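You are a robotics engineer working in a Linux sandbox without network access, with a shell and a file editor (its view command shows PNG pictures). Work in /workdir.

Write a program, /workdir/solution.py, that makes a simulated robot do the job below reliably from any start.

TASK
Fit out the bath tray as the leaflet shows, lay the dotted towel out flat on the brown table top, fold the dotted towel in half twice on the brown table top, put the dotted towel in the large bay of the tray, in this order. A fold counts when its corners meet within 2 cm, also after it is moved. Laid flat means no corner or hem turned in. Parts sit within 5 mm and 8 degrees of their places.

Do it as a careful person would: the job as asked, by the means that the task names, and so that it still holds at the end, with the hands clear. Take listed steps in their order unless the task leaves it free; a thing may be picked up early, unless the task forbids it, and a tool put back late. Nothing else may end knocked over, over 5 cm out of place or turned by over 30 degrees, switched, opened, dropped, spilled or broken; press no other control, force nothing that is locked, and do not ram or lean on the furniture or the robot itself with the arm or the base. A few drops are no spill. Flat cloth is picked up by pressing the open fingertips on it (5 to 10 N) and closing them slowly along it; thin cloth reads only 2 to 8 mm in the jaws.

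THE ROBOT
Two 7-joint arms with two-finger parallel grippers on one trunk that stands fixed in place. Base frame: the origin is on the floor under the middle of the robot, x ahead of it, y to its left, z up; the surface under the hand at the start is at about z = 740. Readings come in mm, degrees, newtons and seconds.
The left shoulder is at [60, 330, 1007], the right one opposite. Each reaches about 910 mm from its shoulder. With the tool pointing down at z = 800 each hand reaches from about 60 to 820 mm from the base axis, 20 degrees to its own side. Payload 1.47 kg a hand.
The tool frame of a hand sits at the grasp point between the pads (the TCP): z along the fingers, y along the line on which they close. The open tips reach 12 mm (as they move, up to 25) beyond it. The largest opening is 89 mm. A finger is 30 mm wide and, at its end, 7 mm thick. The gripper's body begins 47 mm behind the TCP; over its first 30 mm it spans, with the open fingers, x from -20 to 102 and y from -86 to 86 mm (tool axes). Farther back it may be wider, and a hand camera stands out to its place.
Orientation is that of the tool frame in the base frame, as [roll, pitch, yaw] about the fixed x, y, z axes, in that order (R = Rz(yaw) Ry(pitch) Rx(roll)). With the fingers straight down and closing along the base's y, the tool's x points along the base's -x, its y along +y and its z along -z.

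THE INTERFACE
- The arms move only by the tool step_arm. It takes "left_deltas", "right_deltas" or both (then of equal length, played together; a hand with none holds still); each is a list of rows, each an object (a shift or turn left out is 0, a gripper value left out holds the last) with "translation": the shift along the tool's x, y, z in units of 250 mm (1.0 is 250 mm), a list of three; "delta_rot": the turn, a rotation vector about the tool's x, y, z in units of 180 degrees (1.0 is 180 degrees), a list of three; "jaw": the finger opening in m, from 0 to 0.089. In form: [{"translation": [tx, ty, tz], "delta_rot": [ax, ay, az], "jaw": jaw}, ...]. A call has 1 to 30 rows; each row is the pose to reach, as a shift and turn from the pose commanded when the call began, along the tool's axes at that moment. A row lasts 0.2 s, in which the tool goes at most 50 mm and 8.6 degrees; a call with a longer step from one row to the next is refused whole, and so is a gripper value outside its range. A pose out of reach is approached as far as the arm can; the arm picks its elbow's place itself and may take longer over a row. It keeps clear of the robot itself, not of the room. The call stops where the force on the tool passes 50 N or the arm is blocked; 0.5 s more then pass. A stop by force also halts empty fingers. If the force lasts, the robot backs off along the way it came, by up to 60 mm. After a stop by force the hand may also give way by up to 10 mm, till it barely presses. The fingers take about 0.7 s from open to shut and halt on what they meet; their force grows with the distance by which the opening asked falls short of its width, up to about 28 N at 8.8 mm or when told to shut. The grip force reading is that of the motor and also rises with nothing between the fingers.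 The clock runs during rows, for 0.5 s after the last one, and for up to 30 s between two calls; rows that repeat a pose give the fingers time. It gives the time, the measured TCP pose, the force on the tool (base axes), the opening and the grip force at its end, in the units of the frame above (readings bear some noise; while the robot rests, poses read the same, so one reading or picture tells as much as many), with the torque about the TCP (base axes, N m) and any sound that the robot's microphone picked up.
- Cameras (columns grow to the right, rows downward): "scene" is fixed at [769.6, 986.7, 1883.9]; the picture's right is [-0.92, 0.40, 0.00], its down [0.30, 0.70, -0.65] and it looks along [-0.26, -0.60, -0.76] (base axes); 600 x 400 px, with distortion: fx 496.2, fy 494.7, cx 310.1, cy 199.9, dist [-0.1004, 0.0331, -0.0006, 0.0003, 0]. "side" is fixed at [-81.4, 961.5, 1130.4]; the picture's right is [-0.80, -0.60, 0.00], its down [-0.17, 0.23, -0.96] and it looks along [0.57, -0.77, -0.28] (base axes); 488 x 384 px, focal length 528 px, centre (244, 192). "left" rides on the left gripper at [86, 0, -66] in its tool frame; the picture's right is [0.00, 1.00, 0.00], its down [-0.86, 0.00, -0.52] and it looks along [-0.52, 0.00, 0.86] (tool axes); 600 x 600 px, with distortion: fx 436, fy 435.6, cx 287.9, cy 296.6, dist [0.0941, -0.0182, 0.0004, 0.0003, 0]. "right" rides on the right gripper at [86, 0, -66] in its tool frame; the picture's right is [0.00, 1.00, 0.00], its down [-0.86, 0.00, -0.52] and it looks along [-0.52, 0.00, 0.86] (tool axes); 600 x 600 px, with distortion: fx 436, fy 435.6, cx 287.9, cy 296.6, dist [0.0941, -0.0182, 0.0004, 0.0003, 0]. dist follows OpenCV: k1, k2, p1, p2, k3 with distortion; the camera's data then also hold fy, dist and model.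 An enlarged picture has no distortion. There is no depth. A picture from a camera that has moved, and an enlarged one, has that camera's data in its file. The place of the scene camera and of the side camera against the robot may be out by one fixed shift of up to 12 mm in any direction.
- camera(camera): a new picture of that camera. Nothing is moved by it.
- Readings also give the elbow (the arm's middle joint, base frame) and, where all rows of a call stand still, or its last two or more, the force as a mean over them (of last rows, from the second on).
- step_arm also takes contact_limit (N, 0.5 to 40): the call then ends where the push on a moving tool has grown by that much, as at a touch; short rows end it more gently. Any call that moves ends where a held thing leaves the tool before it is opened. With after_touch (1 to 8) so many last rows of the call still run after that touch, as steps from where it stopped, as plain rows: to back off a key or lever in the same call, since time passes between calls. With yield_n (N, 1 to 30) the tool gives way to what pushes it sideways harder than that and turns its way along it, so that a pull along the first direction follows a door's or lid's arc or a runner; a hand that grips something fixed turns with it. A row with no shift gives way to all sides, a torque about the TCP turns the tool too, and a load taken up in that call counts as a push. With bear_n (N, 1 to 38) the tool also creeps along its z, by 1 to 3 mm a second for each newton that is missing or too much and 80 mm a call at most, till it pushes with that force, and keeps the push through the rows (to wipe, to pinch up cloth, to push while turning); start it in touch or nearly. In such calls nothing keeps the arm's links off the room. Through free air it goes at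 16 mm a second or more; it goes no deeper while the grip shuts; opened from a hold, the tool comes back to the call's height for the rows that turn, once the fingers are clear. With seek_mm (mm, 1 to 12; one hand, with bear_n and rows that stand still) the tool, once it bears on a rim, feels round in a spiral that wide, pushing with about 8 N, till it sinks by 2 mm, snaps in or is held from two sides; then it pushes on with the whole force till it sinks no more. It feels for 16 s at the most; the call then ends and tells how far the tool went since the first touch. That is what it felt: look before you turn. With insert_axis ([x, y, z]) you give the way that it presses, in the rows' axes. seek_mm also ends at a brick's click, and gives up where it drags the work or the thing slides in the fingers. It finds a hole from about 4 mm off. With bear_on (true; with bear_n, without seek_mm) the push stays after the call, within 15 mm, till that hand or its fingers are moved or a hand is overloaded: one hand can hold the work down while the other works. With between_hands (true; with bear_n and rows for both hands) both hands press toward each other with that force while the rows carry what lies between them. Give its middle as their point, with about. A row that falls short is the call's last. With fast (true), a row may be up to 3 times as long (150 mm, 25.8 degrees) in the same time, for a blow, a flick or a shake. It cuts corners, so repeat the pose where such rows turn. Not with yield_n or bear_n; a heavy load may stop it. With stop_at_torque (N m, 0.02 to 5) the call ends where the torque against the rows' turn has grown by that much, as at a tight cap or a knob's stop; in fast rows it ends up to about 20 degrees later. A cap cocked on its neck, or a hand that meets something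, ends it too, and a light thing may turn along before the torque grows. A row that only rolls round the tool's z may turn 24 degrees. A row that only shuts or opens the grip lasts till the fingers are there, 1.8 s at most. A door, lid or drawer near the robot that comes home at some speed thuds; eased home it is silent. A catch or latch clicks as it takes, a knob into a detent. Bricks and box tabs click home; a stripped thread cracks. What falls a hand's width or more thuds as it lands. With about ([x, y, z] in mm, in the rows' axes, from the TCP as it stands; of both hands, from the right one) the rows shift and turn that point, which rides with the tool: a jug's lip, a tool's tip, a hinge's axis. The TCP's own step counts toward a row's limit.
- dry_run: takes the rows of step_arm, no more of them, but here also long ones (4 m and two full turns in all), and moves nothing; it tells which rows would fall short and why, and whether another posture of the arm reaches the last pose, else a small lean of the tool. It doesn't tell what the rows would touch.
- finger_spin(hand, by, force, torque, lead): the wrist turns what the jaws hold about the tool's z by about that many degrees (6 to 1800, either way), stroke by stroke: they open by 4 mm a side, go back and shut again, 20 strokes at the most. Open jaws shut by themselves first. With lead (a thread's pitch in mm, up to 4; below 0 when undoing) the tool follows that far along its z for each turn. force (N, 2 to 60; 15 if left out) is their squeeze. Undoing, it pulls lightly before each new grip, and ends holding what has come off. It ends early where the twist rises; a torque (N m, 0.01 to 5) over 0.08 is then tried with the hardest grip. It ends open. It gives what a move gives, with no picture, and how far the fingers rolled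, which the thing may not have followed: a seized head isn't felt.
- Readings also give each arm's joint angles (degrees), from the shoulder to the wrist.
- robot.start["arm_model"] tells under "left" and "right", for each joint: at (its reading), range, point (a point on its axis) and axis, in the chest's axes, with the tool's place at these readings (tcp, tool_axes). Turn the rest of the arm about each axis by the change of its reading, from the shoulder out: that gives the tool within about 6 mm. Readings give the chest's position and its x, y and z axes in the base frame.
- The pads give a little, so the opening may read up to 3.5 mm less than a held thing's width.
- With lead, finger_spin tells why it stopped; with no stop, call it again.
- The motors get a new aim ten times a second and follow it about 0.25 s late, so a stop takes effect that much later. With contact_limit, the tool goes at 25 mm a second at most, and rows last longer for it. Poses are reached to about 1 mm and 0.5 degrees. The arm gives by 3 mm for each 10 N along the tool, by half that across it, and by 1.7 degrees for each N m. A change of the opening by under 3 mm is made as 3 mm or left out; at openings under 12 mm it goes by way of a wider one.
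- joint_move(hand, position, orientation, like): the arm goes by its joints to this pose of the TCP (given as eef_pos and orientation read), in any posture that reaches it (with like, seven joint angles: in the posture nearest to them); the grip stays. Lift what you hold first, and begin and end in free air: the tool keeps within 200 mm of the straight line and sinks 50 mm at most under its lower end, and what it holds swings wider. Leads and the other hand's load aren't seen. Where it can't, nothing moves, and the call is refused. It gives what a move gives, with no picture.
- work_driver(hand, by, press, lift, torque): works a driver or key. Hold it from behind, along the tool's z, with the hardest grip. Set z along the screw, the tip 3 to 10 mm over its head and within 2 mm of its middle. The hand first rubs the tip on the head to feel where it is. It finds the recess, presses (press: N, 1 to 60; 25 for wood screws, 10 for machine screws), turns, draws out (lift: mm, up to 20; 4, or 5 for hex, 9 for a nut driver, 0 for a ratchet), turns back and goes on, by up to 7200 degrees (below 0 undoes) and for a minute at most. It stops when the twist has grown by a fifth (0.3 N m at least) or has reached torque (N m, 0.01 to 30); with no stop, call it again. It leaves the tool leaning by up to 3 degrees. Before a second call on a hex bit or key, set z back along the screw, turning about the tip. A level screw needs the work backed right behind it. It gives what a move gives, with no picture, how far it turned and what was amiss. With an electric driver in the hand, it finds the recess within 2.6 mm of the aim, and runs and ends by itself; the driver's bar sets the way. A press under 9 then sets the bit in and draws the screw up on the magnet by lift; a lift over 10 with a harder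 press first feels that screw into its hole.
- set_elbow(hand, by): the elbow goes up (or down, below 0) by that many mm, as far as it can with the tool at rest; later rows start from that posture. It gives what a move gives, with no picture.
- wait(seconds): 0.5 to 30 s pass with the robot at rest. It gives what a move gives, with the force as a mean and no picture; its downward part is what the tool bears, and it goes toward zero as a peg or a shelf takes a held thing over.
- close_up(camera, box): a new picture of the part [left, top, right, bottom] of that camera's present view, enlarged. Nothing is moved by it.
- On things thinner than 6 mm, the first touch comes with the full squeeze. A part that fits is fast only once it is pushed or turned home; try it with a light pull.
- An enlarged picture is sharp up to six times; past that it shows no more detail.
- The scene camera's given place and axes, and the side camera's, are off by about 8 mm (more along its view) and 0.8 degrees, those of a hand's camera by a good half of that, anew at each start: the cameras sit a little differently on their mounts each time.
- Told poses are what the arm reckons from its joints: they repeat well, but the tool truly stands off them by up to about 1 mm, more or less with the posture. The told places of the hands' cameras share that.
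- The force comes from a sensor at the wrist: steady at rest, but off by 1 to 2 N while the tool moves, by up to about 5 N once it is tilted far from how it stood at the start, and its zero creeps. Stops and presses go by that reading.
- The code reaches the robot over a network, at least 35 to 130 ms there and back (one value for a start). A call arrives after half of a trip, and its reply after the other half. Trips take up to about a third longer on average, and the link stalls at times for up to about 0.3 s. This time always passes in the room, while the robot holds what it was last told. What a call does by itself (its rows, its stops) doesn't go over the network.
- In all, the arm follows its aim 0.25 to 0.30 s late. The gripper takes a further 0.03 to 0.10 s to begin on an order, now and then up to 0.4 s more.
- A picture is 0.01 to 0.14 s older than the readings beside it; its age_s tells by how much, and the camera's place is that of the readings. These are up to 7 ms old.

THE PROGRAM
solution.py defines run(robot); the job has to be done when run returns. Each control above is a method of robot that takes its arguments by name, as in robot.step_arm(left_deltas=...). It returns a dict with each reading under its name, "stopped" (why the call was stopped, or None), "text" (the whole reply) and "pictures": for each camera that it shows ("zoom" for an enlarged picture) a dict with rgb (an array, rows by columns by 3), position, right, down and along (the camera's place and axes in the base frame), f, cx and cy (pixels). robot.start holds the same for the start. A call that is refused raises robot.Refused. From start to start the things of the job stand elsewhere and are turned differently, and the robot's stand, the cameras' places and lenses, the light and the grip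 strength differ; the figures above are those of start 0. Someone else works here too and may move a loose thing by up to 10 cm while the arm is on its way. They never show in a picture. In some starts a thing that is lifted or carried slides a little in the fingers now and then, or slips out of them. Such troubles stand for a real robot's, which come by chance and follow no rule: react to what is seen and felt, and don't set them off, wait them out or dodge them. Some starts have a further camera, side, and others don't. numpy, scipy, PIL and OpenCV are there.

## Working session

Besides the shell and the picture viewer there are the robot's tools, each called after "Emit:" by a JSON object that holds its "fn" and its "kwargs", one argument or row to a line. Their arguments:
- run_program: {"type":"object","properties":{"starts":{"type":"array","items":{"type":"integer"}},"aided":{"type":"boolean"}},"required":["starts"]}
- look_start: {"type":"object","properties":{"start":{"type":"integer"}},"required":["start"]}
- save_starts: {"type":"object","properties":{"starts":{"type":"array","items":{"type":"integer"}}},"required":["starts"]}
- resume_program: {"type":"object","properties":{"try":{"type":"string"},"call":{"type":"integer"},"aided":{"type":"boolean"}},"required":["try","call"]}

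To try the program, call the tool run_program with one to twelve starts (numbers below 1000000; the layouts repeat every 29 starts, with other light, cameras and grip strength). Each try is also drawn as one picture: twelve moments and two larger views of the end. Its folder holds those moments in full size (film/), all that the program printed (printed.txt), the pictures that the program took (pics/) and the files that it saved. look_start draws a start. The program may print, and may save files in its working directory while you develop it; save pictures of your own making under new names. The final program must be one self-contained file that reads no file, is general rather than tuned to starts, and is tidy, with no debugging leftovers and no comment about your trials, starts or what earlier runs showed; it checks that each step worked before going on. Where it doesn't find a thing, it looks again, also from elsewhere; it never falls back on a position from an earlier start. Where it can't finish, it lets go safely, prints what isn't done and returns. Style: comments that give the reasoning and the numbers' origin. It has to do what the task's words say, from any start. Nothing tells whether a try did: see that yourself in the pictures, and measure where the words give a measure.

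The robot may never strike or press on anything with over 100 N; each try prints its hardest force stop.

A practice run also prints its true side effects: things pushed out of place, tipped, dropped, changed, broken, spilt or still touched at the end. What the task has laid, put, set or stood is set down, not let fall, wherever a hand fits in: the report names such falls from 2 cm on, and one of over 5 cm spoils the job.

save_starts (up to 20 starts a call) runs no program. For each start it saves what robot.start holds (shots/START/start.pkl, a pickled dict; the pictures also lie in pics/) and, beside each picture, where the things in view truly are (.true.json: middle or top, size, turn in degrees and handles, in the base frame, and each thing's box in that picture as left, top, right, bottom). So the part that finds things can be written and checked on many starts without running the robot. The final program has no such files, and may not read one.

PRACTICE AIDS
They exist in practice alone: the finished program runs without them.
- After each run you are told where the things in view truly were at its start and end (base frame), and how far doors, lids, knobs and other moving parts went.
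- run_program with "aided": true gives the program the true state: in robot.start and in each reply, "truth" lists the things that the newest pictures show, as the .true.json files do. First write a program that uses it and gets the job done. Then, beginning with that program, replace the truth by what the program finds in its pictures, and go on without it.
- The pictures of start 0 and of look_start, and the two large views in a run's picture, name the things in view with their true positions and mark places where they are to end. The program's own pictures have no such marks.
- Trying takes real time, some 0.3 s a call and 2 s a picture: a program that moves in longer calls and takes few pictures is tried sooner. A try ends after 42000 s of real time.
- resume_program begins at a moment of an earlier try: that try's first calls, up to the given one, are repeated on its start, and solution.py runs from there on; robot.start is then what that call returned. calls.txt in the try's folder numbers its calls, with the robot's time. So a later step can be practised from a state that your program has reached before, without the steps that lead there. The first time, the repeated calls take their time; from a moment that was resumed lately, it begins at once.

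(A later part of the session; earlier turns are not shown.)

```bash
cd /workdir && cat src/h_towel.py
```

```text
# ---------------------------------------------------------------------------------------------
# Handling cloth
# ---------------------------------------------------------------------------------------------

LAYER = 1.9             # the cloth's thickness, as the fingertips feel it
BITE = 36.0             # how far in from a corner the inner finger comes down
SKEWS = (0, 10, -10, 20, -20)
AHEAD, LEFTWARD = np.eye(2)
SHUTTING = np.r_[np.linspace(OPEN, 0, 14), 0, 0]    # openings, one a row, that shut the jaws slowly

# Ways to get a finger under cloth: the hand's lean, by how much a hem overhangs the table, and
# how deep the finger goes. The lesser ones are for a table close to the robot.
SCOOPS = ((45, 38, 41), (35, 30, 30), (25, 23, 20))


def fingertips(pose):
    """The middle of the shut fingers' ends (30 by 14), at the height of their lowest edge."""
    axes = tool_axes(pose)
    return pose[:3] + axes[:, 2] * tip_length(0) - UP * (abs(axes[2, :2]) @ [15, 7])


def tip_pose(hand, point, heading, lean=(0, 0), kept=np.zeros(2)):
    """The pose with the shut fingertips at this point, turned and leant as the arm needs it.

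    Its lean in the direction `kept` is not lessened for that.
    """
    pose = np.array([*point, heading, *lean], float)
    roll, outward = wrist_roll(hand, pose), unit(pose[:2] - shoulder(hand)[:2])
    pose[3] += SIDE[hand] * (np.clip(roll, -158, 158) - roll)
    for _ in range(40):
        pose[:3] += point - fingertips(pose)
        spare = spare_reach(hand, pose)
        if 7 < spare < 500:
            break
        change = outward * np.sign(100 - spare)
        pose[4:] += unit(change - min(change @ kept, 0) * kept)
    return pose


def pad_end(pose, opening, side):
    """The lower edge of the pad that stands to this side."""
    axes = tool_axes(pose)
    return pose[:3] + axes @ [0, np.sign(axes[:2, 1] @ side) * opening / 2, tip_length(opening)]


def with_pad_at(point, attitude, opening, side):
    """The pose with this heading and lean that has that edge at the point."""
    pose = np.array([*point, *attitude], float)
    return shifted(pose, point - pad_end(pose, opening, side))


def arms_meet(poses, margin=0):
    """Seen from above, a wrist has to stay 130 from the other forearm, and the hands 8 apart."""
    wrists = {hand: (pose[:3] - 247 * tool_axes(pose)[:, 2])[:2] for hand, pose in poses.items()}
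    arms = min(norm(np.linspace(wrists[hand], shoulder(hand)[:2]) - wrists[OTHER[hand]]).min()
               for hand in SIDE)
    hands = clearance(poses['left'], 30, np.vstack(hand_parts(poses['right'], 30)), floor=False)
    return min(arms - 130, hands - 8) < margin


def lean_apart(poses, hands):
    """Lean these hands to their own sides, about their fingertips, till the arms are clear."""
    poses = dict(poses)
    for hand in list(hands) * 14:
        pose = poses[hand]
        if -SIDE[hand] * pose[5] > 34 or not arms_meet(poses):
            break
        poses[hand] = tip_pose(hand, fingertips(pose), pose[3], pose[4:] - [0, 3 * SIDE[hand]])
    return poses


def kept_apart(ways):
    """The same ways, with the hands leaning apart wherever two come close."""
    if len(ways) == 1:
        return ways
    stages = [lean_apart(zip(ways, poses), SIDE) for poses in zip(*ways.values())]
    return {hand: [stage[hand] for stage in stages] for hand in ways}


class Pinch:
    """A hand's way to take cloth, with the jaws closing along the tip's inward way.

    The inner finger comes down `bite` in from the edge and stays, while the outer one sweeps
    the edge up to it. `facing` is the side to which the hand's camera looks.
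    """

    lean = 0

    def __init__(self, hand, tip, facing, layers=1):
        self.hand, self.tip, self.facing, self.layers = hand, tip, facing, layers
        self.bite = BITE + 8 * (layers - 1)     # the outer layers have farther to go round
        self.opening, self.jaws = self.bite + 10, self.bite * tip.inward
        shut, wide = at_height([tip.bite(self.bite), tip.bite(self.bite / 2 - 5)], TABLE)
        heading = in_range(hand, [*wide, angle_of(tip.inward) + 90 * facing, 0, 0])[3]
        self.hover = tip_pose(hand, wide + 140 * UP, heading)
        self.inward, lean = toward(self.hover[3] - 90 * facing), 0
        for point, opening in ((shut, 0), (wide, self.opening)):
            straddle = self.straddle(layers * LAYER - 1, opening)
            lean = tip_pose(hand, point, heading, lean + straddle, self.inward)[4:] - straddle
        self.pose = tip_pose(hand, wide, heading, lean, self.inward)
        self.strain = norm(self.pose[4:])
        # Lifting straight up would drag the towel along.
        self.lifted = tip_pose(hand, shut + [*12 * self.inward, 24], heading)
        # On which side of the jaws, along the tool's x, a true corner's long hem comes out.
        self.long_side = 0 if tip.hems is None else -np.sign(toward(self.pose[3]) @ tip.hems[0])

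    def straddle(self, step, opening):
        """The lean that has the outer finger on the table and the inner one a step higher."""
        return np.degrees(step / (max(opening, 0.3 * self.opening) + 7)) * self.inward


class Scoop:
    """A hand's way to take cloth by its faces, where it hangs over the table's edge.

    The hand leans inward. Its lower finger goes down past the hem, in under it and up, and
    stays there while the upper one shuts. Unlike a pinch, this puts no lasting bend in the cloth
    and cannot miss a layer. The grip is a tip on a hem, with its place given from the corner.
    """

    long_side = 0

    def __init__(self, hand, corner, grip, facing, layers, edge, lean, depth):
        self.hand, self.corner, self.facing, self.lean = hand, corner, facing, lean
        self.rest = grip, facing, layers, edge, lean, depth
        self.tip, inward = grip.moved(corner.place), grip.inward
        tip, sideways = self.tip, inward[0] < 0.5
        # The pad, 30 wide, keeps 5 from the table. Its face must not push the hem away, and a
        # side hem droops by 17 across it.
        room = min(edge - 5 - 15 * abs(inward[1]) - tip.place[0], 6 + 8 * layers)
        under = min(room / max(inward[0], 0.05),
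                    (depth - 17 * sideways) * np.tan(np.radians(lean)) - 3)
        self.bite = under + 3.5
        # Where the jaws leave the cloth, from the corner; shutting on a hem draws it in a little.
        self.jaws = grip.bite(self.bite + 4 * layers * (abs(inward).max() > 0.9))
        heading = in_range(hand, [*tip.place, TABLE, angle_of(inward) + 90 * facing, 0, 0])[3]
        marks = [(-8, 70, OPEN), (-8, -0.4 * depth, OPEN), (under, -depth, OPEN), (under, 0, OPEN)]
        marks += [(self.bite, 8, opening) for opening in (OPEN, *SHUTTING[:-1])]
        poses = [with_pad_at(at_height(tip.bite(along), TABLE + height), [heading, *lean * inward],
                             opening, -inward) for along, height, opening in marks]
        self.way, self.shutting, self.pose = poses[:5], poses[4:], poses[-1]
        self.hover = shifted(poses[0], [55 * sideways, 0, 0])   # or a finger would hide the hem

    def at(self, corner):
        return Scoop(self.hand, corner, *self.rest)


class ClothHands:
    """Looks at the towel, takes it, carries it and lets go of it."""

    def __init__(self, cell):
        self.cell = cell
        self.centre = None      # about where the towel is
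        self.holds = {}         # by hand: the pinch with which it has the towel

    # Looking -----------------------------------------------------------------------------------

    def find(self):
        cell = self.cell
        for lookouts in (LOOKOUTS, MORE_LOOKOUTS):
            if len(cell.heap) == 0:
                cell.note_heap([view for hand in SIDE for view in cell.scan(hand, lookouts)])
        if len(cell.heap) == 0:
            raise Trouble('the towel was not found')
        self.centre, cell.heap = np.median(cell.heap, 0)[:2], np.empty((0, 3))

    def overview(self, height=520, top=TABLE + LAYER):
        """See the whole towel from above, with a hand that holds nothing."""
        cell = self.cell
        if self.centre is None:
            self.find()
        far_right = self.centre[1] < max(-180, cell.things[TRAY].centre[1] + 143)
        hand = 'right' if 'left' in self.holds or far_right and not self.holds else 'left'
        if OTHER[hand] not in self.holds:
            cell.park(OTHER[hand])
        for _ in range(3):
            # Aimed short of the middle, as the fingers fill the picture's lowest third.
            point = at_height(self.centre - 0.22 * height * AHEAD, TABLE)
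            view = cell.look_at(hand, point, height, 180, 10)
            cloth = Cloth(view, self.centre, 330, top + 1, cell.hand_parts(OTHER[hand]))
            if cloth.area < 5000:
                self.centre = None
                raise Trouble('the towel is no longer where it was')
            last, self.centre = self.centre, cloth.box().mean(0)
            if self.holds or not cloth.cut.any() or norm(self.centre - last) < 15:
                break
        return cloth

    def look_closely(self, grasp):
        """Go over the place with open jaws and look again."""
        cell, hand = self.cell, grasp.hand
        self.make_room(hand, grasp.pose, grasp.hover)
        cell.travel(hand, grasp.hover, OPEN)
        return Cloth(cell.look(hand), grasp.tip.bite(20), 110, covers=cell.hand_parts(OTHER[hand]))

    def aim(self, pinch, leeway):
        """The pinch as a close look has it; a single corner or a side hem is measured anew."""
        hand, tip, cloth = pinch.hand, pinch.tip, self.look_closely(pinch)
        if pinch.layers > 1 and abs(tip.inward[1]) > 0.9:
            nearest = max(tip.place[0] - 55, self.cell.table_edge + 25)
            return self.fitting(hand, cloth.onto_side(tip, nearest), pinch.facing, 2)
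        for seen in cloth.tips() if pinch.layers == 1 else ():
            shift = norm(seen.place - tip.place)
            if shift < leeway and seen.inward @ tip.inward > 0.6:
                aimed = Pinch(hand, seen, pinch.facing)
                better = seen.hems is not None or tip.hems is None or shift > 10
                return aimed if better and self.can_pinch(aimed) else pinch
        if not cloth.is_at(tip.bite(pinch.bite)):
            raise Trouble('the towel has moved')
        return pinch

    # Taking and letting go ---------------------------------------------------------------------

    def is_clear(self, hand, way, opening):
        points = self.cell.obstacles()
        return (all(reachable(hand, pose) for pose in way)
                and all(clearance(pose, opening, points) > 2 for pose in way[::-1]))

    def first_clear(self, plans, opening=10):
        for ways in map(kept_apart, plans):
            if all(self.is_clear(hand, way, opening) for hand, way in ways.items()):
                return ways
        raise Trouble('there is no room to lay the towel')

    def can_pinch(self, pinch, margin=0):
        """Leant by more than 10 degrees, a pad's far end stands 5 mm off the cloth."""
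        opening = pinch.opening + 2 * (pinch.layers - 1 + margin)
        return (pinch.strain + margin < 10.5 and pinch.pose[0] > self.cell.table_edge
                and self.is_clear(pinch.hand, [pinch.hover, pinch.pose], opening))

    def fitting(self, hand, tip, facing, layers, margin=0):
        """The pinch at this tip, a little askew if there is no room for it otherwise."""
        tips = [Tip(tip.place, toward(angle_of(tip.inward) + skew)) for skew in SKEWS]
        pinches = [Pinch(hand, each, facing, layers) for each in tips]
        return next((pinch for pinch in pinches if self.can_pinch(pinch, margin)), pinches[0])

    def make_room(self, hand, *way):
        """Get the other hand out of the way of these poses: it parks, or leans if it has cloth."""
        cell, other = self.cell, OTHER[hand]
        for pose in way:
            poses = {hand: pose, other: cell.pose(other)}
            if other in self.holds and arms_meet(poses):
                leant = lean_apart(poses, [other])[other]
                cell.move(self.first_clear({other: [shifted(leant, rise * UP)]}
                                           for rise in (0, 20, 40)))
            elif other not in self.holds and arms_meet(poses, 35):
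                cell.park(other)

    def touch(self, hand, pose, opening, height):
        """Feel down toward a pose from that far above; gives it as it is at the first touch."""
        cell = self.cell
        cell.move({hand: shifted(pose, height * UP)}, opening=opening)
        cell.glide({hand: shifted(pose, -5 * UP)}, step=4, contact_limit=3)
        return lifted_to(pose, cell.place(hand)[2] + 0.3 * max(cell.force(hand)[2], 0))

    def close_on(self, pinch):
        """Press the open fingertips down, shut them slowly and lift what they have."""
        cell, hand, widest = self.cell, pinch.hand, pinch.opening
        self.make_room(hand, pinch.pose, pinch.lifted)
        pose = self.touch(hand, pinch.pose, widest, 20 if pinch.tip.score > 0.6 else 45)
        anchor = pad_end(pose, widest, pinch.inward)
        gap = np.clip(pad_end(pose, widest, -pinch.inward)[2] - TABLE - 1, 0, 9) * pinch.tip.free

        def standing(opening):
            leant = pose + [0, 0, 0, 0, *pinch.straddle(gap, opening)]
            return shifted(leant, anchor - pad_end(leant, opening, pinch.inward))

        if gap > LAYER:
            anchor = pad_end(self.touch(hand, standing(widest), widest, 6), widest, pinch.inward)
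        openings = np.r_[widest, np.linspace(widest, 0, int(widest / 6) + 2), 0, 0]
        # Arm and pads give 0.45 mm a newton, so 3.5 mm past the first touch press with 8 N. The
        # fingers are a row late, and a row that moved them alone would wait for them.
        path = [shifted(standing(opening), (0.4 * (row % 2) - 3.7) * UP)
                for row, opening in enumerate([widest, *openings[:-1]])]
        cell.play({hand: path}, openings)
        cell.glide({hand: pinch.lifted}, step=15)
        if self.has_cloth(hand):
            self.holds[hand] = pinch

    def has_cloth(self, hand):
        return 1.0 < self.cell.opening(hand) < 22

    def take(self, *pinches):
        """Pinch with one hand after the other; one that misses looks and tries again."""
        if not all(map(self.can_pinch, pinches)):
            raise Trouble('the hands cannot take the towel where it lies')
        for pinch in pinches:
            for leeway in (25, 50, 50):
                if pinch.hand not in self.holds:
                    self.close_on(self.aim(pinch, leeway))
            if pinch.hand not in self.holds:
                raise Trouble(f'the {pinch.hand} hand does not get hold of the towel')

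    def grasp_for(self, hand, corner, grip, facing, layers=1):
        """The best scoop that has room once the corner is slid out, else a pinch where it lies."""
        edge, points = self.cell.table_edge, np.vstack([self.cell.obstacles(), PLATE])
        for lean, overhang, depth in SCOOPS:
            overhang = min(overhang, 27 + 3 * layers)       # staggered layers need a deeper bite
            scoop = Scoop(hand, corner.moved([edge - overhang - corner.place[0], 0]), grip, facing,
                          layers, edge, lean, depth)
            if scoop.bite > 9 and all(
                    reachable(hand, pose) and clearance(pose, OPEN, points, floor=False) > 2
                    for pose in (scoop.hover, *scoop.way)):
                return scoop
        return self.fitting(hand, grip.moved(corner.place), facing, layers)

    def take_by_faces(self, corners, grasps, top=TABLE + LAYER):
        """Slide these corners out to where their scoops want them, and take them; pinch the rest."""
        cell, edge = self.cell, self.cell.table_edge
        presses, shifts, scoops = {}, {}, {}
        for corner, grasp in zip(corners, grasps):
            if grasp.lean:
                # The fingers press 17 from the table's edge at the least; the cloth lags by 3.
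                shift = grasp.corner.place - corner.place
                press = edge + 17 - min(shift[0], 0), grasp.tip.bite(40)[1] - shift[1]
                presses[grasp.hand] = Tip(np.array(press), grasp.tip.inward)
                shifts[grasp.hand], scoops[grasp.hand] = [shift + 3 * unit(shift)], grasp
        if scoops:
            self.slide(presses, shifts, top, 0)
            for hand, scoop in scoops.items():
                scoops[hand] = scoop.at(self.look_closely(scoop).onto_side(scoop.corner, edge + 5))
            cell.move({hand: scoop.way for hand, scoop in scoops.items()}, step=14)
            cell.play({hand: each.shutting for hand, each in scoops.items()}, SHUTTING)
            self.holds.update(scoops)
            if not all(map(self.has_cloth, scoops)):
                raise Trouble('the towel was not caught at the edge of the table')
        self.take(*(grasp for grasp in grasps if not grasp.lean))

    def carry(self, ways, step=30):
        self.cell.move(ways, step=step)
        if not all(map(self.has_cloth, self.holds)):
            raise Trouble('the towel slipped out')

    def let_go(self, hand, outward):
        """Open, and lay the end that stood in the jaws over outward, as the cloth keeps a bend.

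        The inner finger stays at first, then swings round the bend so as not to drag, and pats
        the end down.
        """
        cell, pose = self.cell, self.cell.pose(hand)
        root = at_height(fingertips(pose), TABLE)
        openings = np.array([10, 20, 30, 30])
        marks = [(0, 7), *zip(openings / 2, [8] * 4), (15, 18), (29, 18), (37, 10), (39, 0)]
        points = [root + [*out * outward, rise] for out, rise in marks]
        # Close to the leaflet the hand leans away from it, and at worst leaves the swing out.
        way = self.first_clear(({hand: [tip_pose(hand, point, pose[3], (lean, 0))
                                        for point in points[:count]]}
                                for count in (9, 6) for lean in (0, 10, 20, 30)),
                               30)[hand]
        self.make_room(hand, way[0])
        if norm(pose - way[0]) > 4:
            cell.glide({hand: way[0]})
        cell.play({hand: way[1:5]}, openings)
        self.holds.pop(hand, None)
        if way[6:]:
            cell.glide({hand: way[5:]}, step=6, contact_limit=5)
        cell.move({hand: [backed_off(cell.pose(hand), 40), backed_off(way[3], 100)]})

    def withdraw(self, outwards):
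        """Open, and draw these hands' outer fingers out level from under the cloth."""
        cell, anchors = self.cell, {}
        for hand, outward in outwards.items():
            anchors[hand] = pad_end(cell.pose(hand), 0, outward)
            self.holds.pop(hand, None)

        def path(hand, marks):
            return [with_pad_at(anchors[hand] + [*out * outwards[hand], 0], cell.pose(hand)[3:],
                                opening, outwards[hand]) for opening, out in marks]

        cell.play({hand: path(hand, [(0, 0), (12, 0), (12, 0), (24, 0), (24, 0)]) for hand in outwards}, [12, 12, 24, 24, 24])
        self.probe('opened')
        cell.play({hand: path(hand, [(24, 8), (34, 16), (44, 24), (44, 32)]) for hand in outwards}, [34, 44, 44, 44])
        self.probe('out')
        cell.glide({hand: [tip_pose(hand, anchors[hand] + [*30 * outward, rise], cell.pose(hand)[3],
                                    cell.pose(hand)[4:]) for rise in (30, 110)]
                    for hand, outward in outwards.items()}, step=25)

    def probe(self, tag):
        pass

    # Smoothing ---------------------------------------------------------------------------------

    def iron(self, edges, top=TABLE + LAYER, depth=55):
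        """Flatten what is curled or turned over at these hands' edges, whose top is that high.

        It is a pinch played backward: the inner finger holds the cloth down `depth` in, while
        the outer one skims outward, rising a little to lift a hook over, and pats the very edge.
        """
        cell = self.cell
        ahead = np.r_[depth - 20, depth - 20, np.linspace(depth - 20, 2, int(depth / 8)), 2, 2, 2]
        openings = depth - 7 - ahead        # the finger's end is 7 thick
        heights = np.interp(ahead, (2, 11, 23, 40), (2, 5, 3.5, 3))
        heights[-2:] = -4

        def way(hand, edge, facing, tilt):
            pin = at_height(edge.bite(depth), top - 2.5)
            heading = in_range(hand, [*pin, angle_of(edge.inward) + 90 * facing, 0, 0])[3]
            upright = tip_pose(hand, at_height(edge.bite(depth / 2), top), heading,
                               tilt * toward(heading))
            poses = []
            for opening, height in zip(np.r_[openings[0], openings[:-1]], np.r_[3, heights[:-1]]):
                lean = min((height + 1) / (opening + 7), 0.14)
                pose = upright.copy()
                pose[4:] -= (np.degrees(lean) + upright[4:] @ edge.inward) * edge.inward
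                lift = 7 * max(lean, 0) + 15 * abs(tool_axes(pose)[2, 0])
                poses.append(shifted(pose, pin + lift * UP - pad_end(pose, opening, edge.inward)))
            return [shifted(poses[0], 7 * UP), *poses, shifted(poses[-1], 15 * UP)]

        ways = {}
        for skew, (hand, edge) in itertools.product(SKEWS, edges.items()):
            if hand in ways:
                continue
            edge = Tip(edge.place, toward(angle_of(edge.inward) + skew))
            options = [way(hand, edge, facing, tilt) for tilt in (0, 8, -8) for facing in (1, -1)]
            heading = cell.pose(hand)[3]
            for each in sorted(options, key=lambda way: 20 * norm(way[-1][4:])
                               + abs(way[0][3] - heading)):
                if self.is_clear(hand, [each[0], each[-2]], depth - 9):
                    ways.setdefault(hand, each)
        together = len(ways) == 2 and not arms_meet({hand: way[0] for hand, way in ways.items()})
        for group in [ways] if together else [{hand: ways[hand]} for hand in ways]:
            for hand, poses in group.items():
                self.make_room(hand, poses[0])
                cell.travel(hand, shifted(poses[0], 45 * UP), openings[0])
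            cell.move({hand: poses[0] for hand, poses in group.items()}, step=25)
            cell.play(group, np.r_[openings[0], openings, openings[-1]])
            cell.move({hand: shifted(poses[-1], 80 * UP) for hand, poses in group.items()})

    def point_at(self, hand, corner, top, depth):
        """Bring the shut fingers over the cloth inside a corner; gives the pose that is on it."""
        cell, point = self.cell, at_height(corner.bite(depth), top)
        for spin, lean in itertools.product((90, 135, 45, 0), (0, 12, 24)):
            headings = [in_range(hand, [*point, heading, 0, 0])[3]
                        for heading in angle_of(corner.inward) + spin + np.array([0, 180])]
            for heading in sorted(headings, key=lambda heading: abs(heading - cell.pose(hand)[3])):
                pose = tip_pose(hand, point, heading, -lean * corner.inward)
                if self.is_clear(hand, [pose], 25):
                    self.make_room(hand, pose, shifted(pose, 100 * UP))
                    cell.travel(hand, shifted(pose, 60 * UP), 0)
                    return pose
        raise Trouble(f'the {hand} hand cannot get at a corner')

    def slide(self, corners, shifts, top=TABLE + LAYER, depth=34):
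        """Press these hands' fingertips on inside corners, and take the cloth through shifts."""
        cell, ways = self.cell, {}
        for hand, corner in corners.items():
            pose = self.touch(hand, self.point_at(hand, corner, top - 2, depth), 0, 18)
            marks = np.repeat([(0, 0), *shifts[hand]], 2, 0)    # 2 mm past the touch are 4 N
            ways[hand] = [shifted(pose, [*shift, -2]) for shift in marks]
            ways[hand].append(shifted(ways[hand][-1], 16 * UP))
        cell.move(ways, step=9)
        cell.move({hand: shifted(way[-1], 75 * UP) for hand, way in ways.items()})
```

```bash
cd /workdir && cat exp/r.py exp/g1.py exp/r5.py tools/dev.py tools/build.sh
```

```text
# ---- resume experiment helpers
def resumed(robot, run):
    cell = Cell(robot); load_state(cell, f'/workdir/runs/{run}_start{START}/state.pkl'); f = Folder(cell); f.folds = 0
    f.centre = np.array(true('dotted towel')['centre'][:2], float); return cell, f
def peek(cell, tag):
    for cam in ('scene', 'left', 'right'):
        cell.call('camera', camera=cam)
        if true('dotted towel'): break
    print('PEEK', tag, _tw())
def tcorners(): return np.array(true('dotted towel')['own_corners'], float)
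def stroke(cell, hand, place, inward, gap, start=60, end=-15, step=12):
    ps = [Pinch(hand, Tip(place, inward), fc, 36) for fc in (1, -1)]
    p = min(ps, key=lambda p: abs(p.pose[3] - cell.pose(hand)[3]) + 1000 * (1 - p.inward @ p.tip.inward)); h = p.pose[3]
    P = lambda d, z: tip_pose(hand, at_height(p.tip.bite(d), TABLE + z), h)
    cell.travel(hand, P(13, 120), 0); cell.look(hand)
    cell.move({hand: [P(start, 20), P(start, gap)]}); cell.move({hand: [P(end, gap)]}, step=step); cell.move({hand: [P(end, 30), P(13, 120)]}); cell.look(hand)
def _hung(self):
    for h in self.holds: self.cell.look(h)
    self.cell.call('camera', camera='side' if 'side' in _pickle.load(open(f'/workdir/shots/{START}/start.pkl', 'rb'))['pictures'] else 'scene'); print('PEEK hung', _tw())
def closeups(f, places, z=5):
    for p in places: f.cell.look_at('left', at_height(p, TABLE + z), 200, 180, 15)
def calibrate_left(cell):
    keep = dict(cell.things); cell.look('left'); cell.look_from('left', *LOOKOUTS['left'][0]); shapes = [k for k in (DISH, SOAP, GREEN, ORANGE) if true(k)]
    for k in shapes: cell.things[k] = Thing(k, true(k)['centre'], turn(UP * (true(k)['yaw'] + 90)))
    cell.calibrate('left', cell.circle_over('left', cell.things[DISH].centre, 290), shapes); cell.things = keep; print('PEEK mount', str(cell.cameras['left'].mount.round(3).tolist())); save_state(cell)
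def pk(cell, tag):
    for cam in ('side', 'scene'):
        try: pic = cell.call('camera', camera=cam)['pictures'][cam]
        except Trouble: continue
        t = true('dotted towel')
        if t:
            d = np.array(t['centre']) - pic['position']; u, v = (pic['f'] * (d @ pic[k]) / (d @ pic['along']) + pic[c] for k, c in (('right', 'cx'), ('down', 'cy'))); r = pic['f'] * ZOOM / norm(d); H, W = pic['rgb'].shape[:2]
            try: z = cell.call('close_up', camera=cam, box=[int(max(u - r, 0)), int(max(v - r, 0)), int(min(u + r, W)), int(min(v + r, H))])['pictures']['zoom']['rgb']
            except Trouble: continue
            cv2.imwrite(f'z_{tag}_{cam}.png', z[..., ::-1]); return
ZOOM = 220
def old_trail(hand, end, way, drop, heading, base=TABLE, thick=8, extra=60):
    marks = [(drop + extra + 25, drop + 30), (drop * .8 + extra * .6, .8 * drop), (0.42 * drop + extra * .3, 0.38 * drop), (25, thick + 14), (0, thick)]
    return [tip_pose(hand, at_height(end - back * way, base + h), heading) for back, h in marks]
def touch(cell, hand, pose):
    cell.glide({hand: shifted(pose, -4 * UP)}, step=3.5, contact_limit=3)
    p = lifted_to(pose, cell.place(hand)[2] + 0.3 * max(cell.force(hand)[2], 0)); print('PEEK touch', p[2] - tip_length(cell.opening(hand)) - TABLE); return p
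def near_heading(cell, hand, point, angle, period=180):
    hs = [in_range(hand, [*at_height(point, TABLE), angle + k, 0, 0]) for k in range(0, 360, period)]
    ok = [p for p in hs if abs(wrist_roll(hand, p)) < 155 and clearance(shifted(p, 25 * UP), 40, cell.obstacles()) > 5] or hs
    return min((p[3] for p in ok), key=lambda h: abs(h - cell.pose(hand)[3]))
def tug(cell, pts, by):
    line = unit(pts['left'] - pts['right']); P = {}
    for h in SIDE:
        P[h] = tip_pose(h, at_height(pts[h], TABLE), near_heading(cell, h, pts[h], angle_of(line), 90)); cell.travel(h, shifted(P[h], 60 * UP), 0)
    cell.move({h: shifted(P[h], 12 * UP) for h in SIDE})
    P = {h: shifted(touch(cell, h, P[h]), -2 * UP) for h in SIDE}
    cell.move({h: [shifted(P[h], [*line * SIDE[h] * d / 2, z]) for d, z in ((0, 0), (0, 0), (by, 0), (by, 0), (by, 0), (by - 6, 0), (by - 6, 0), (by - 6, 8), (by - 6, 16))] for h in SIDE}, step=9)
    cell.move({h: shifted(cell.pose(h), 70 * UP) for h in SIDE})
def iron(cell, hand, tip, start=52, press=1.8):
    h = near_heading(cell, hand, tip.place, angle_of(tip.inward) + 90); P = tip_pose(hand, at_height(tip.bite(start), TABLE), h)
    cell.travel(hand, shifted(P, 60 * UP), 0); cell.move({hand: shifted(P, 12 * UP)}); P = shifted(touch(cell, hand, P), -press * UP)
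    ops = np.r_[0, np.arange(12, 61, 12), 60]
    cell.play({hand: [shifted(P, [*-tip.inward * o / 2, tip_length(o) - tip_length(0)]) for o in ops]}, ops)
    cell.move({hand: shifted(cell.pose(hand), 110 * UP)}); cell.look(hand)
def pats(cell, spots, height):
    ways = {h: [tip_pose(h, at_height(p, height + z), cell.pose(h)[3]) for p in ps for z in (35, 8, 0, 0, 35)] for h, ps in spots.items()}
    cell.move(ways, opening=0)
def pin_stroke(cell, hand, tip, pin, press=0.4):
    o = OTHER[hand]; P = {}
    for h, pt in ((o, pin), (hand, tip.bite(55))):
        P[h] = tip_pose(h, at_height(pt, TABLE), near_heading(cell, h, pt, angle_of(tip.inward) + 90)); cell.travel(h, shifted(P[h], 60 * UP), 0)
    cell.move({h: shifted(P[h], 12 * UP) for h in SIDE})
    P = {h: touch(cell, h, P[h]) for h in SIDE}; cell.look(hand)
    for out in (25, 40, 70):
        cell.move({o: [shifted(P[o], -3.5 * UP)], hand: [shifted(P[hand], [*-tip.inward * out, -press])]}, step=7); cell.look(hand)
    cell.move({h: shifted(cell.pose(h), 70 * UP) for h in SIDE}); cell.look(hand); peek(cell, 'stroked')


# ---- hooks for plan G
def _corners(): return np.array(true('dotted towel')['own_corners']).astype(int)
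def _who(): return [f.name for f in _tb.extract_stack()]
def _peek(self, tag, hand=None):
    self.cell.look(hand or 'right'); print('PEEK', tag, _corners(), {h: fingertips(self.cell.pose(h)).round().astype(int) for h in self.holds})
    if PICS: pk(self.cell, f'{_D["n"]}{tag}')
_carry = Folder.carry
def carry(self, ways, step=30):
    long = len(list(ways.values())[0]) > 3 and {'fold', 'fold_again', 'stow'} & set(_who())
    if long: _peek(self, 'held')
    if long and PICS > 1 and 'stow' not in _who():
        for k in range(len(ways['right'])):
            _carry(self, {h: w[k:k + 1] for h, w in ways.items()}, step); _peek(self, 'way')
        return
    _carry(self, ways, step)
    if step == 20: _peek(self, 'laid')
Folder.carry = carry
_withdraw = Folder.withdraw
def withdraw(self, outwards):
    _withdraw(self, outwards); _peek(self, 'let')
Folder.withdraw = withdraw
_stray = Cloth.stray
def stray(self, corner):
    s = _stray(self, corner); print('  stray', s, 'mate', corner.place + s, _corners()); return s
Cloth.stray = stray
_side = Cloth.onto_side
def onto_side(self, tip, nearest):
    s = _side(self, tip, nearest); print('  side', s.place, s.place - tip.place, _corners()); return s
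Cloth.onto_side = onto_side
_overview = Folder.overview
def overview(self, height=520, *a):
    cloth = _overview(self, height, *a)
    if height < 500: print('  tops', [c for c in cloth.corners() if c.score > 0.7])
    return cloth
Folder.overview = overview
Folder.probe = lambda self, tag: _peek(self, tag)
PICS = 0
def run(robot):
    cell, f = resumed(robot, RUN)
    step = getattr(f, FIRST)
    for _ in range(8):
        step = step()
        if step is None or step in (f.spread, f.unfold): break
RUN, FIRST, PICS, ZOOM = '038', 'smooth', 1, 260

# ---- development logging (never part of the final file)
import os as _os, sys as _sys, time as _time, pickle as _pickle, traceback as _tb
START = int(_os.getcwd().split('start')[-1].split('_')[0]) if 'start' in _os.getcwd() else 0
_log = open('log.txt', 'w', buffering=1); _D = dict(n=0, truth=None, t0=_time.time(), t=0, views=0, cell=None)
np.set_printoptions(precision=1, suppress=True, linewidth=250)
_NAMES = {'bottle stand': STAND, 'blue soap dish': DISH, 'yuzu soap': SOAP, 'small body wash bottle': GREEN, 'small conditioner bottle': PLAIN, 'small shampoo bottle': ORANGE, 'cypress bath tray': TRAY}
def _s(a):
    if isinstance(a, Thing): return f'<{a.shape.name} {_s(a.centre)} y{a.yaw:.1f} t{np.degrees(np.arccos(np.clip(a.axes[2,2],-1,1))):.1f} s{a.score:.2f}>'
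    if isinstance(a, (Solid, Bottle)): return a.name
    if isinstance(a, Tip): return f'<{"pt" if a.hems is None else "C" + "-+"[int(np.linalg.det(a.hems) > 0)]} {a.place[0]:.0f},{a.place[1]:.0f} a{angle_of(a.inward):.0f} s{a.score:.2f} f{a.free:.1f}>'
    if isinstance(a, Pinch): return f'{a.hand}:[{_s(a.tip)},{a.facing:.0f}] {a.opening:.0f}'
    if isinstance(a, Scoop): return f'{a.hand}:S[{_s(a.tip)},{a.facing:.0f}] l{a.lean} b{a.bite:.0f}'
    if isinstance(a, View): return f'view{a.number}'
    if isinstance(a, np.ndarray): return f'array{a.shape}' if a.size > 24 else _s(a.tolist())
    if isinstance(a, (list, tuple)): return '[' + ','.join(_s(x) for x in a) + ']'
    if isinstance(a, dict): return '{' + ','.join(f'{_s(k)}:{_s(v)}' for k, v in a.items()) + '}'
    if isinstance(a, (float, np.floating)): return f'{a:.1f}'
    return str(a)[:300] if not isinstance(a, str) else a
def print(*a): _log.write(f'[{_D["n"]} {_D["t"]:.0f}s {_time.time()-_D["t0"]:.0f}r] ' + ' '.join(_s(x) for x in a) + '\n')
def true(name):
    for t in _D['truth'] or ():
        if t['name'] == name or _NAMES.get(t['name']) is name: return t
def _tr(shape):
    t = true(shape)
    return f"true{_s(t['centre'])} y{t['yaw']+90} t{t['tilt']}" if t else ''
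def _wrap(owner, name, after=None, quiet=False):
    f = getattr(owner, name)
    def g(self, *a, **k):
        if not quiet: print('>', name, *a, *([k] if k else []))
        r = f(self, *a, **k)
        if after: after(self, r, *a, **k)
        return r
    setattr(owner, name, g)
def _called(self, r, control, **k):
    _D['n'] += 1; _D['t'] = r.get('time_s', _D['t']); _D['cell'] = self
    if r.get('truth'): _D['truth'] = r['truth']
    if _time.time() - _D['t0'] > globals().get('LIMIT', 1e9): raise RuntimeError('dev time limit')
    if control != 'camera':
        hs = [h for h in SIDE if h + '_deltas' in k or k.get('hand') == h]
        print('  .', control[:5], *[f"{h[0]}{len(k.get(h+'_deltas',[]))} {_s(self.pose(h))} F{_s(self.force(h))} w{self.opening(h)} g{self.readings[h+'_finger_force']:.0f} q{[round(v) for v in self.readings[h+'_joint angles']]}".replace(', ', ',') for h in hs])
        for h in getattr(self, 'loads', ()):
            t = true(self.loads[h].shape)
            if t: print('  . load off', (np.array(t['centre']) - self.load_at(h, self.pose(h)).centre) @ self.axes(h), 'tilt', t['tilt'])
    if r.get('stopped'): print('  . stopped:', r['stopped'][:90])
    if 'seek_mm' in k: print('  seek:', r['text'][-260:].replace(chr(10), ' '))
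def _looked(self, v, hand):
    v.number = _D['views']; _D['views'] += 1
    _os.makedirs('views', exist_ok=True)
    pic = dict(v.picture); pic['rgb'] = cv2.imencode('.png', pic['rgb'])[1]
    _pickle.dump(dict(pic=pic, hand=hand, pos=self.place(hand), rot=self.axes(hand), w=self.opening(hand), mount=v.camera.mount, tones=v.camera.table_tones, truth=_D['truth'], n=_D['n'],
                      things={k.name: (t.centre, t.axes) for k, t in self.things.items()}, loads={h: (t.shape.name, t.centre, t.axes) for h, t in self.loads.items()}), open(f'views/{v.number}.pkl', 'wb'))
    print('  look', hand, v)
def save_state(cell):
    _pickle.dump(dict(cams={h: (c.mount, c.table_tones) for h, c in cell.cameras.items()}, things={k.name: (t.centre, t.axes) for k, t in cell.things.items()}, leaflet=cell.leaflet, heap=cell.heap, edge=cell.table_edge), open('state.pkl', 'wb'))
def load_state(cell, f):
    s = _pickle.load(open(f, 'rb')); by = {k.name: k for k in _NAMES.values()}
    for h, (m, t) in s['cams'].items(): cell.cameras[h].mount, cell.cameras[h].table_tones = m, t
    cell.things = {by[n]: Thing(by[n], *v) for n, v in s['things'].items()}; cell.leaflet, cell.heap, cell.table_edge = s['leaflet'], s['heap'], s['edge']
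_wrap(Arms, 'call', _called, True); _wrap(Cell, 'look', _looked, True)
_wrap(Cell, 'recheck', lambda s, r, v, k: print('  recheck', r, s.things[k], _tr(k)), True)
_wrap(Cell, 'matches', lambda s, r, v, k, rests: print('  matches', k, r[:4], _tr(k)), True)
_wrap(Cell, 'examine', lambda s, r, k, p: print('  examined', k, s.things.get(k), _tr(k)))
_wrap(Cell, 'survey', lambda s, r: (save_state(s), print('surveyed', {h: c.mount for h, c in s.cameras.items()}, 'edge', s.table_edge, 'leaflet', s.leaflet[[0, 29], :2], *[f'\n      {_s(t)} {_tr(k)}' for k, t in s.things.items()])))
for _n in ('pick', 'set_down', 'insert', 'plan_tipping', 'recover'): _wrap(Fitter, _n)
_wrap(Fitter, 'lower', lambda s, r, *a: print('  lowered to', r), True)
_wrap(Fitter, 'fit_out', lambda s, r: (save_state(s.cell), print('FITTED')), True)
_wrap(Fitter, 'is_seated', lambda s, r, step: print('SEATED' if r else 'NOT SEATED', s.seat(*step), _tr(step[0])), True)
_confirm = confirm
def confirm(view, guess, radius, covers=(), freedom=RESTING, least=0.6):
    t = _confirm(view, guess, radius, covers, freedom, least)
    if freedom is not RESTING or least in (0.1, 0.4): print('  confirm', view, t, 'shift', t.centre - guess.centre, _tr(t.shape))
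    return t
def _tw():
    t = true('dotted towel'); return f"{_s(np.array(t['own_corners']).astype(int))} open {t['lies_open']} top {t.get('top_z')} " + str({k: v for k, v in t.items() if k not in ('name', 'centre', 'corners', 'own_corners', 'lies_open', 'top_z', 'box')} or '') if t else ''
_wrap(Folder, 'overview', lambda s, r, *a: print('TOP', r.plan.view, f'area {r.area / LONG / SHORT:.3f}', _tw(), 'frame', np.array([t.place for t in r.frame()]).round().astype(int), 'sides', r.sides().round().astype(int), 'blunt', [round(t.missing) for t in r.frame()], 'tips', r.tips()[:4]), True)
_wrap(Folder, 'close_on', lambda s, r, p: print('PINCHED', {p.hand: s.cell.opening(p.hand)}))
_wrap(Folder, 'stretch', lambda s, r: print('STRETCHED', r, {h: s.cell.opening(h) for h in s.holds}), True)
_wrap(Folder, 'find_room', lambda s, r: (save_state(s.cell), print('ROOM', r, r - [s.cell.table_edge + SHORT, s.cell.things[TRAY].centre[1] + 143])), True)
for _n in ('take', 'take_by_faces', 'withdraw', 'let_go', 'recover', 'spread', 'smooth', 'iron', 'slide', 'draw_out', 'lay_open', 'fold', 'fold_again', 'unfold', 'stow', 'swivel', 'inspect'): _wrap(Folder, _n)
#HOOKS
_run = run
def run(robot):
    _D['truth'] = robot.start.get('truth')
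    try: _run(robot)
    except Exception: print(_tb.format_exc()); _sys.stdout.write('EXC\n')
    print('END')
#!/bin/sh
# build.sh final | build.sh dev [experiment.py ...]
cd /workdir; mode=$1; shift
if [ "$mode" = final ]; then cat src/[a-z]_*.py > solution.py; else cat src/[a-z]_*.py "$@" tools/dev.py > solution.py; fi
python3 -m py_compile solution.py && wc -l solution.py
mkdir -p /tmp/imp && cd /tmp/imp && python3 -c "import runpy; runpy.run_path('/workdir/solution.py')"
```

```bash
cd /workdir && sh tools/build.sh dev exp/r.py exp/g1.py exp/r5.py && cat tools/dg.sh tools/zz.py tools/gaps.py
```

```text
2927 solution.py
#!/bin/sh
# dg.sh RUN [extra regex]
sed -n '/ROOM/,$p' /workdir/runs/$1/log.txt | grep -E "PEEK (laid|ironed)|TOP|Trying|> (slide|iron|fold |stow)|STRETCH|Not done|passed its limit|blocked${2:+|$2}" | sed 's/tips.*//; s/ s1.00 f1.0//g; s/frame .* sides/sides/; s/ [0-9]*s [0-9]*r\]/]/; s/<<run_path.*//; s/ open [0-9.]* top/ top/; s/ {.turn.*//; s/ {.yaw.*} sides/ sides/; s/\],\[/|/g; s/> iron .*>}/> iron/; s/> slide.*/> slide/; s/> fold .*/> fold/; s/PEEK //; s/view/v/' | cut -c1-150
import sys,glob,cv2,numpy as np,re
# zz.py cols w run [regex]
cols,w,run=int(sys.argv[1]),int(sys.argv[2]),sys.argv[3]; rx=sys.argv[4] if len(sys.argv)>4 else ''
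fs=sorted(glob.glob(f'/workdir/runs/{run}*/z_*.png'),key=lambda f:int(re.search(r'z_(\d+)',f).group(1)))
ims=[]
for f in fs:
    if not re.search(rx,f.split('/')[-1]): continue
    im=cv2.imread(f); s=w/max(im.shape[:2]); im=cv2.resize(im,None,fx=s,fy=s,interpolation=cv2.INTER_AREA); c=np.zeros((w,w,3),np.uint8); c[:im.shape[0],:im.shape[1]]=im[:w,:w]
    cv2.putText(c,f.split('/')[-1][2:-4],(4,16),0,.55,(0,255,255),2); ims.append(c)
while len(ims)%cols: ims.append(ims[0]*0)
cv2.imwrite('/tmp/v/a.png',np.vstack([np.hstack(ims[i:i+cols]) for i in range(0,len(ims),cols)]))
#!/usr/bin/env python3
"""gaps.py RUN.. : true corners at each stage, ordered NR, FR, NL, FL as they lay before fold 1, relative to NR"""
import sys,re,numpy as np,ast
for r in sys.argv[1:]:
    L=open(f'/workdir/runs/{r}/log.txt').read().split('\n'); print('==',r); order=None; last=None; v=''; step=''
    for l in L:
        m=re.search(r'look \w+ view(\d+)',l)
        if m: v=m.group(1)
        m=re.search(r'^\[(\d+) .*?\] (PEEK \w+( right| left)?|TOP).*? (\[\[.*?\]\])',l)
        if m:
            last=np.array(ast.literal_eval(m.group(4)))
            if order is not None and (m.group(2)=='TOP' or 'let' in m.group(2) or '-v' in sys.argv[0:1] or step=='stow' ):
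                c=last[order]; d=c[1:,:2]-c[0,:2]; 
                if step=='fold': s=f'R {d[0]} L {c[3,:2]-c[2,:2]} z{c[:,2]-740}'
                else: s=f'at {c[0,:2]} L2 {d[0]} L3 {d[2]} L4 {d[1]} z{c[:,2]-740} max {max(np.linalg.norm(a-b) for a in c for b in c):.0f}'
                print('  ',m.group(1),'v'+v,step,m.group(2).replace('PEEK ',''),s)
            continue
        m=re.search(r'\] > (fold|fold_again|stow|inspect|unfold|spread)( |$)',l)
        if m:
            n=m.group(1)
            if n=='fold' and 'method _wrap' in l or n=='fold':
                if l.count('] 46')==2:
                    near=np.argsort(last[:,0]); a,b=sorted(near[:2],key=lambda k:last[k,1]),sorted(near[2:],key=lambda k:last[k,1]); order=[a[0],b[0],a[1],b[1]]; step='fold'; print('  FOLD1 z',last[order,2]-740)
                else: step='fold2'
            elif n in('unfold','spread'): order=None
            elif n=='inspect': step='inspect'
        if 'PEEK scoop' in l or 'SCOOPED' in l: pass
        if re.search(r'> slide',l) and step=='fold2': step='stow'
        if 'Trying' in l and order is not None: print('    !!',l.split('again: ')[1])
        if 'SCOOPED' in l: print('    ',l.split('] ')[1])
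```

Emit:
{"fn": "resume_program", "kwargs": {
  "try": "038_start240",
  "call": 310,
  "aided": true
}}

```text
start 240: the program ran to its end; ended at 884 s after 134 calls; force stops 0; side effects: none; picture: runs/045_start240/film.png
truly, at the start (base frame, mm): bottle stand middle [499.0, 284.0, 765.0], turned 146.0 degrees; small shampoo bottle middle [674.0, 412.0, 785.0], turned 40.0 degrees; small conditioner bottle middle [461.0, 438.0, 785.0], turned 30.0 degrees; small body wash bottle middle [487.0, 169.0, 785.0], turned 22.0 degrees; blue soap dish middle [714.0, 187.0, 765.0], turned 42.0 degrees; yuzu soap middle [810.0, 355.0, 753.0], turned 67.0 degrees; dotted towel middle [611.0, 74.0, 760.0], its own corners [[627.0, 72.0, 741.0], [716.0, 4.0, 750.0], [524.0, 58.0, 756.0], [457.0, 75.0, 741.0]], 23% lying open; brown table top top [740.0, 0.0, 740.0], turned -90.0 degrees; large bay of the tray top [575.0, -330.0, 746.0], turned -90.0 degrees; cypress bath tray middle [575.0, -300.0, 761.0], turned -90.0 degrees
truly, at the end (base frame, mm): bottle stand middle [622.0, -195.0, 771.0], turned -90.0 degrees; small shampoo bottle middle [670.0, -194.0, 791.0], turned 23.0 degrees; small conditioner bottle middle [622.0, -194.0, 791.0], turned 15.0 degrees; small body wash bottle middle [574.0, -194.0, 791.0], turned -11.0 degrees; blue soap dish middle [495.0, -193.0, 771.0], turned -91.0 degrees; yuzu soap middle [494.0, -194.0, 801.0], turned 88.0 degrees; dotted towel middle [585.0, -335.0, 749.0], its own corners [[492.0, -256.0, 747.0], [480.0, -266.0, 751.0], [476.0, -270.0, 752.0], [481.0, -272.0, 762.0]], 27% lying open; brown table top top [740.0, 0.0, 740.0], turned -90.0 degrees; large bay of the tray top [573.0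, -332.0, 746.0], turned -91.0 degrees; cypress bath tray middle [573.0, -302.0, 761.0], turned -91.0 degrees
```

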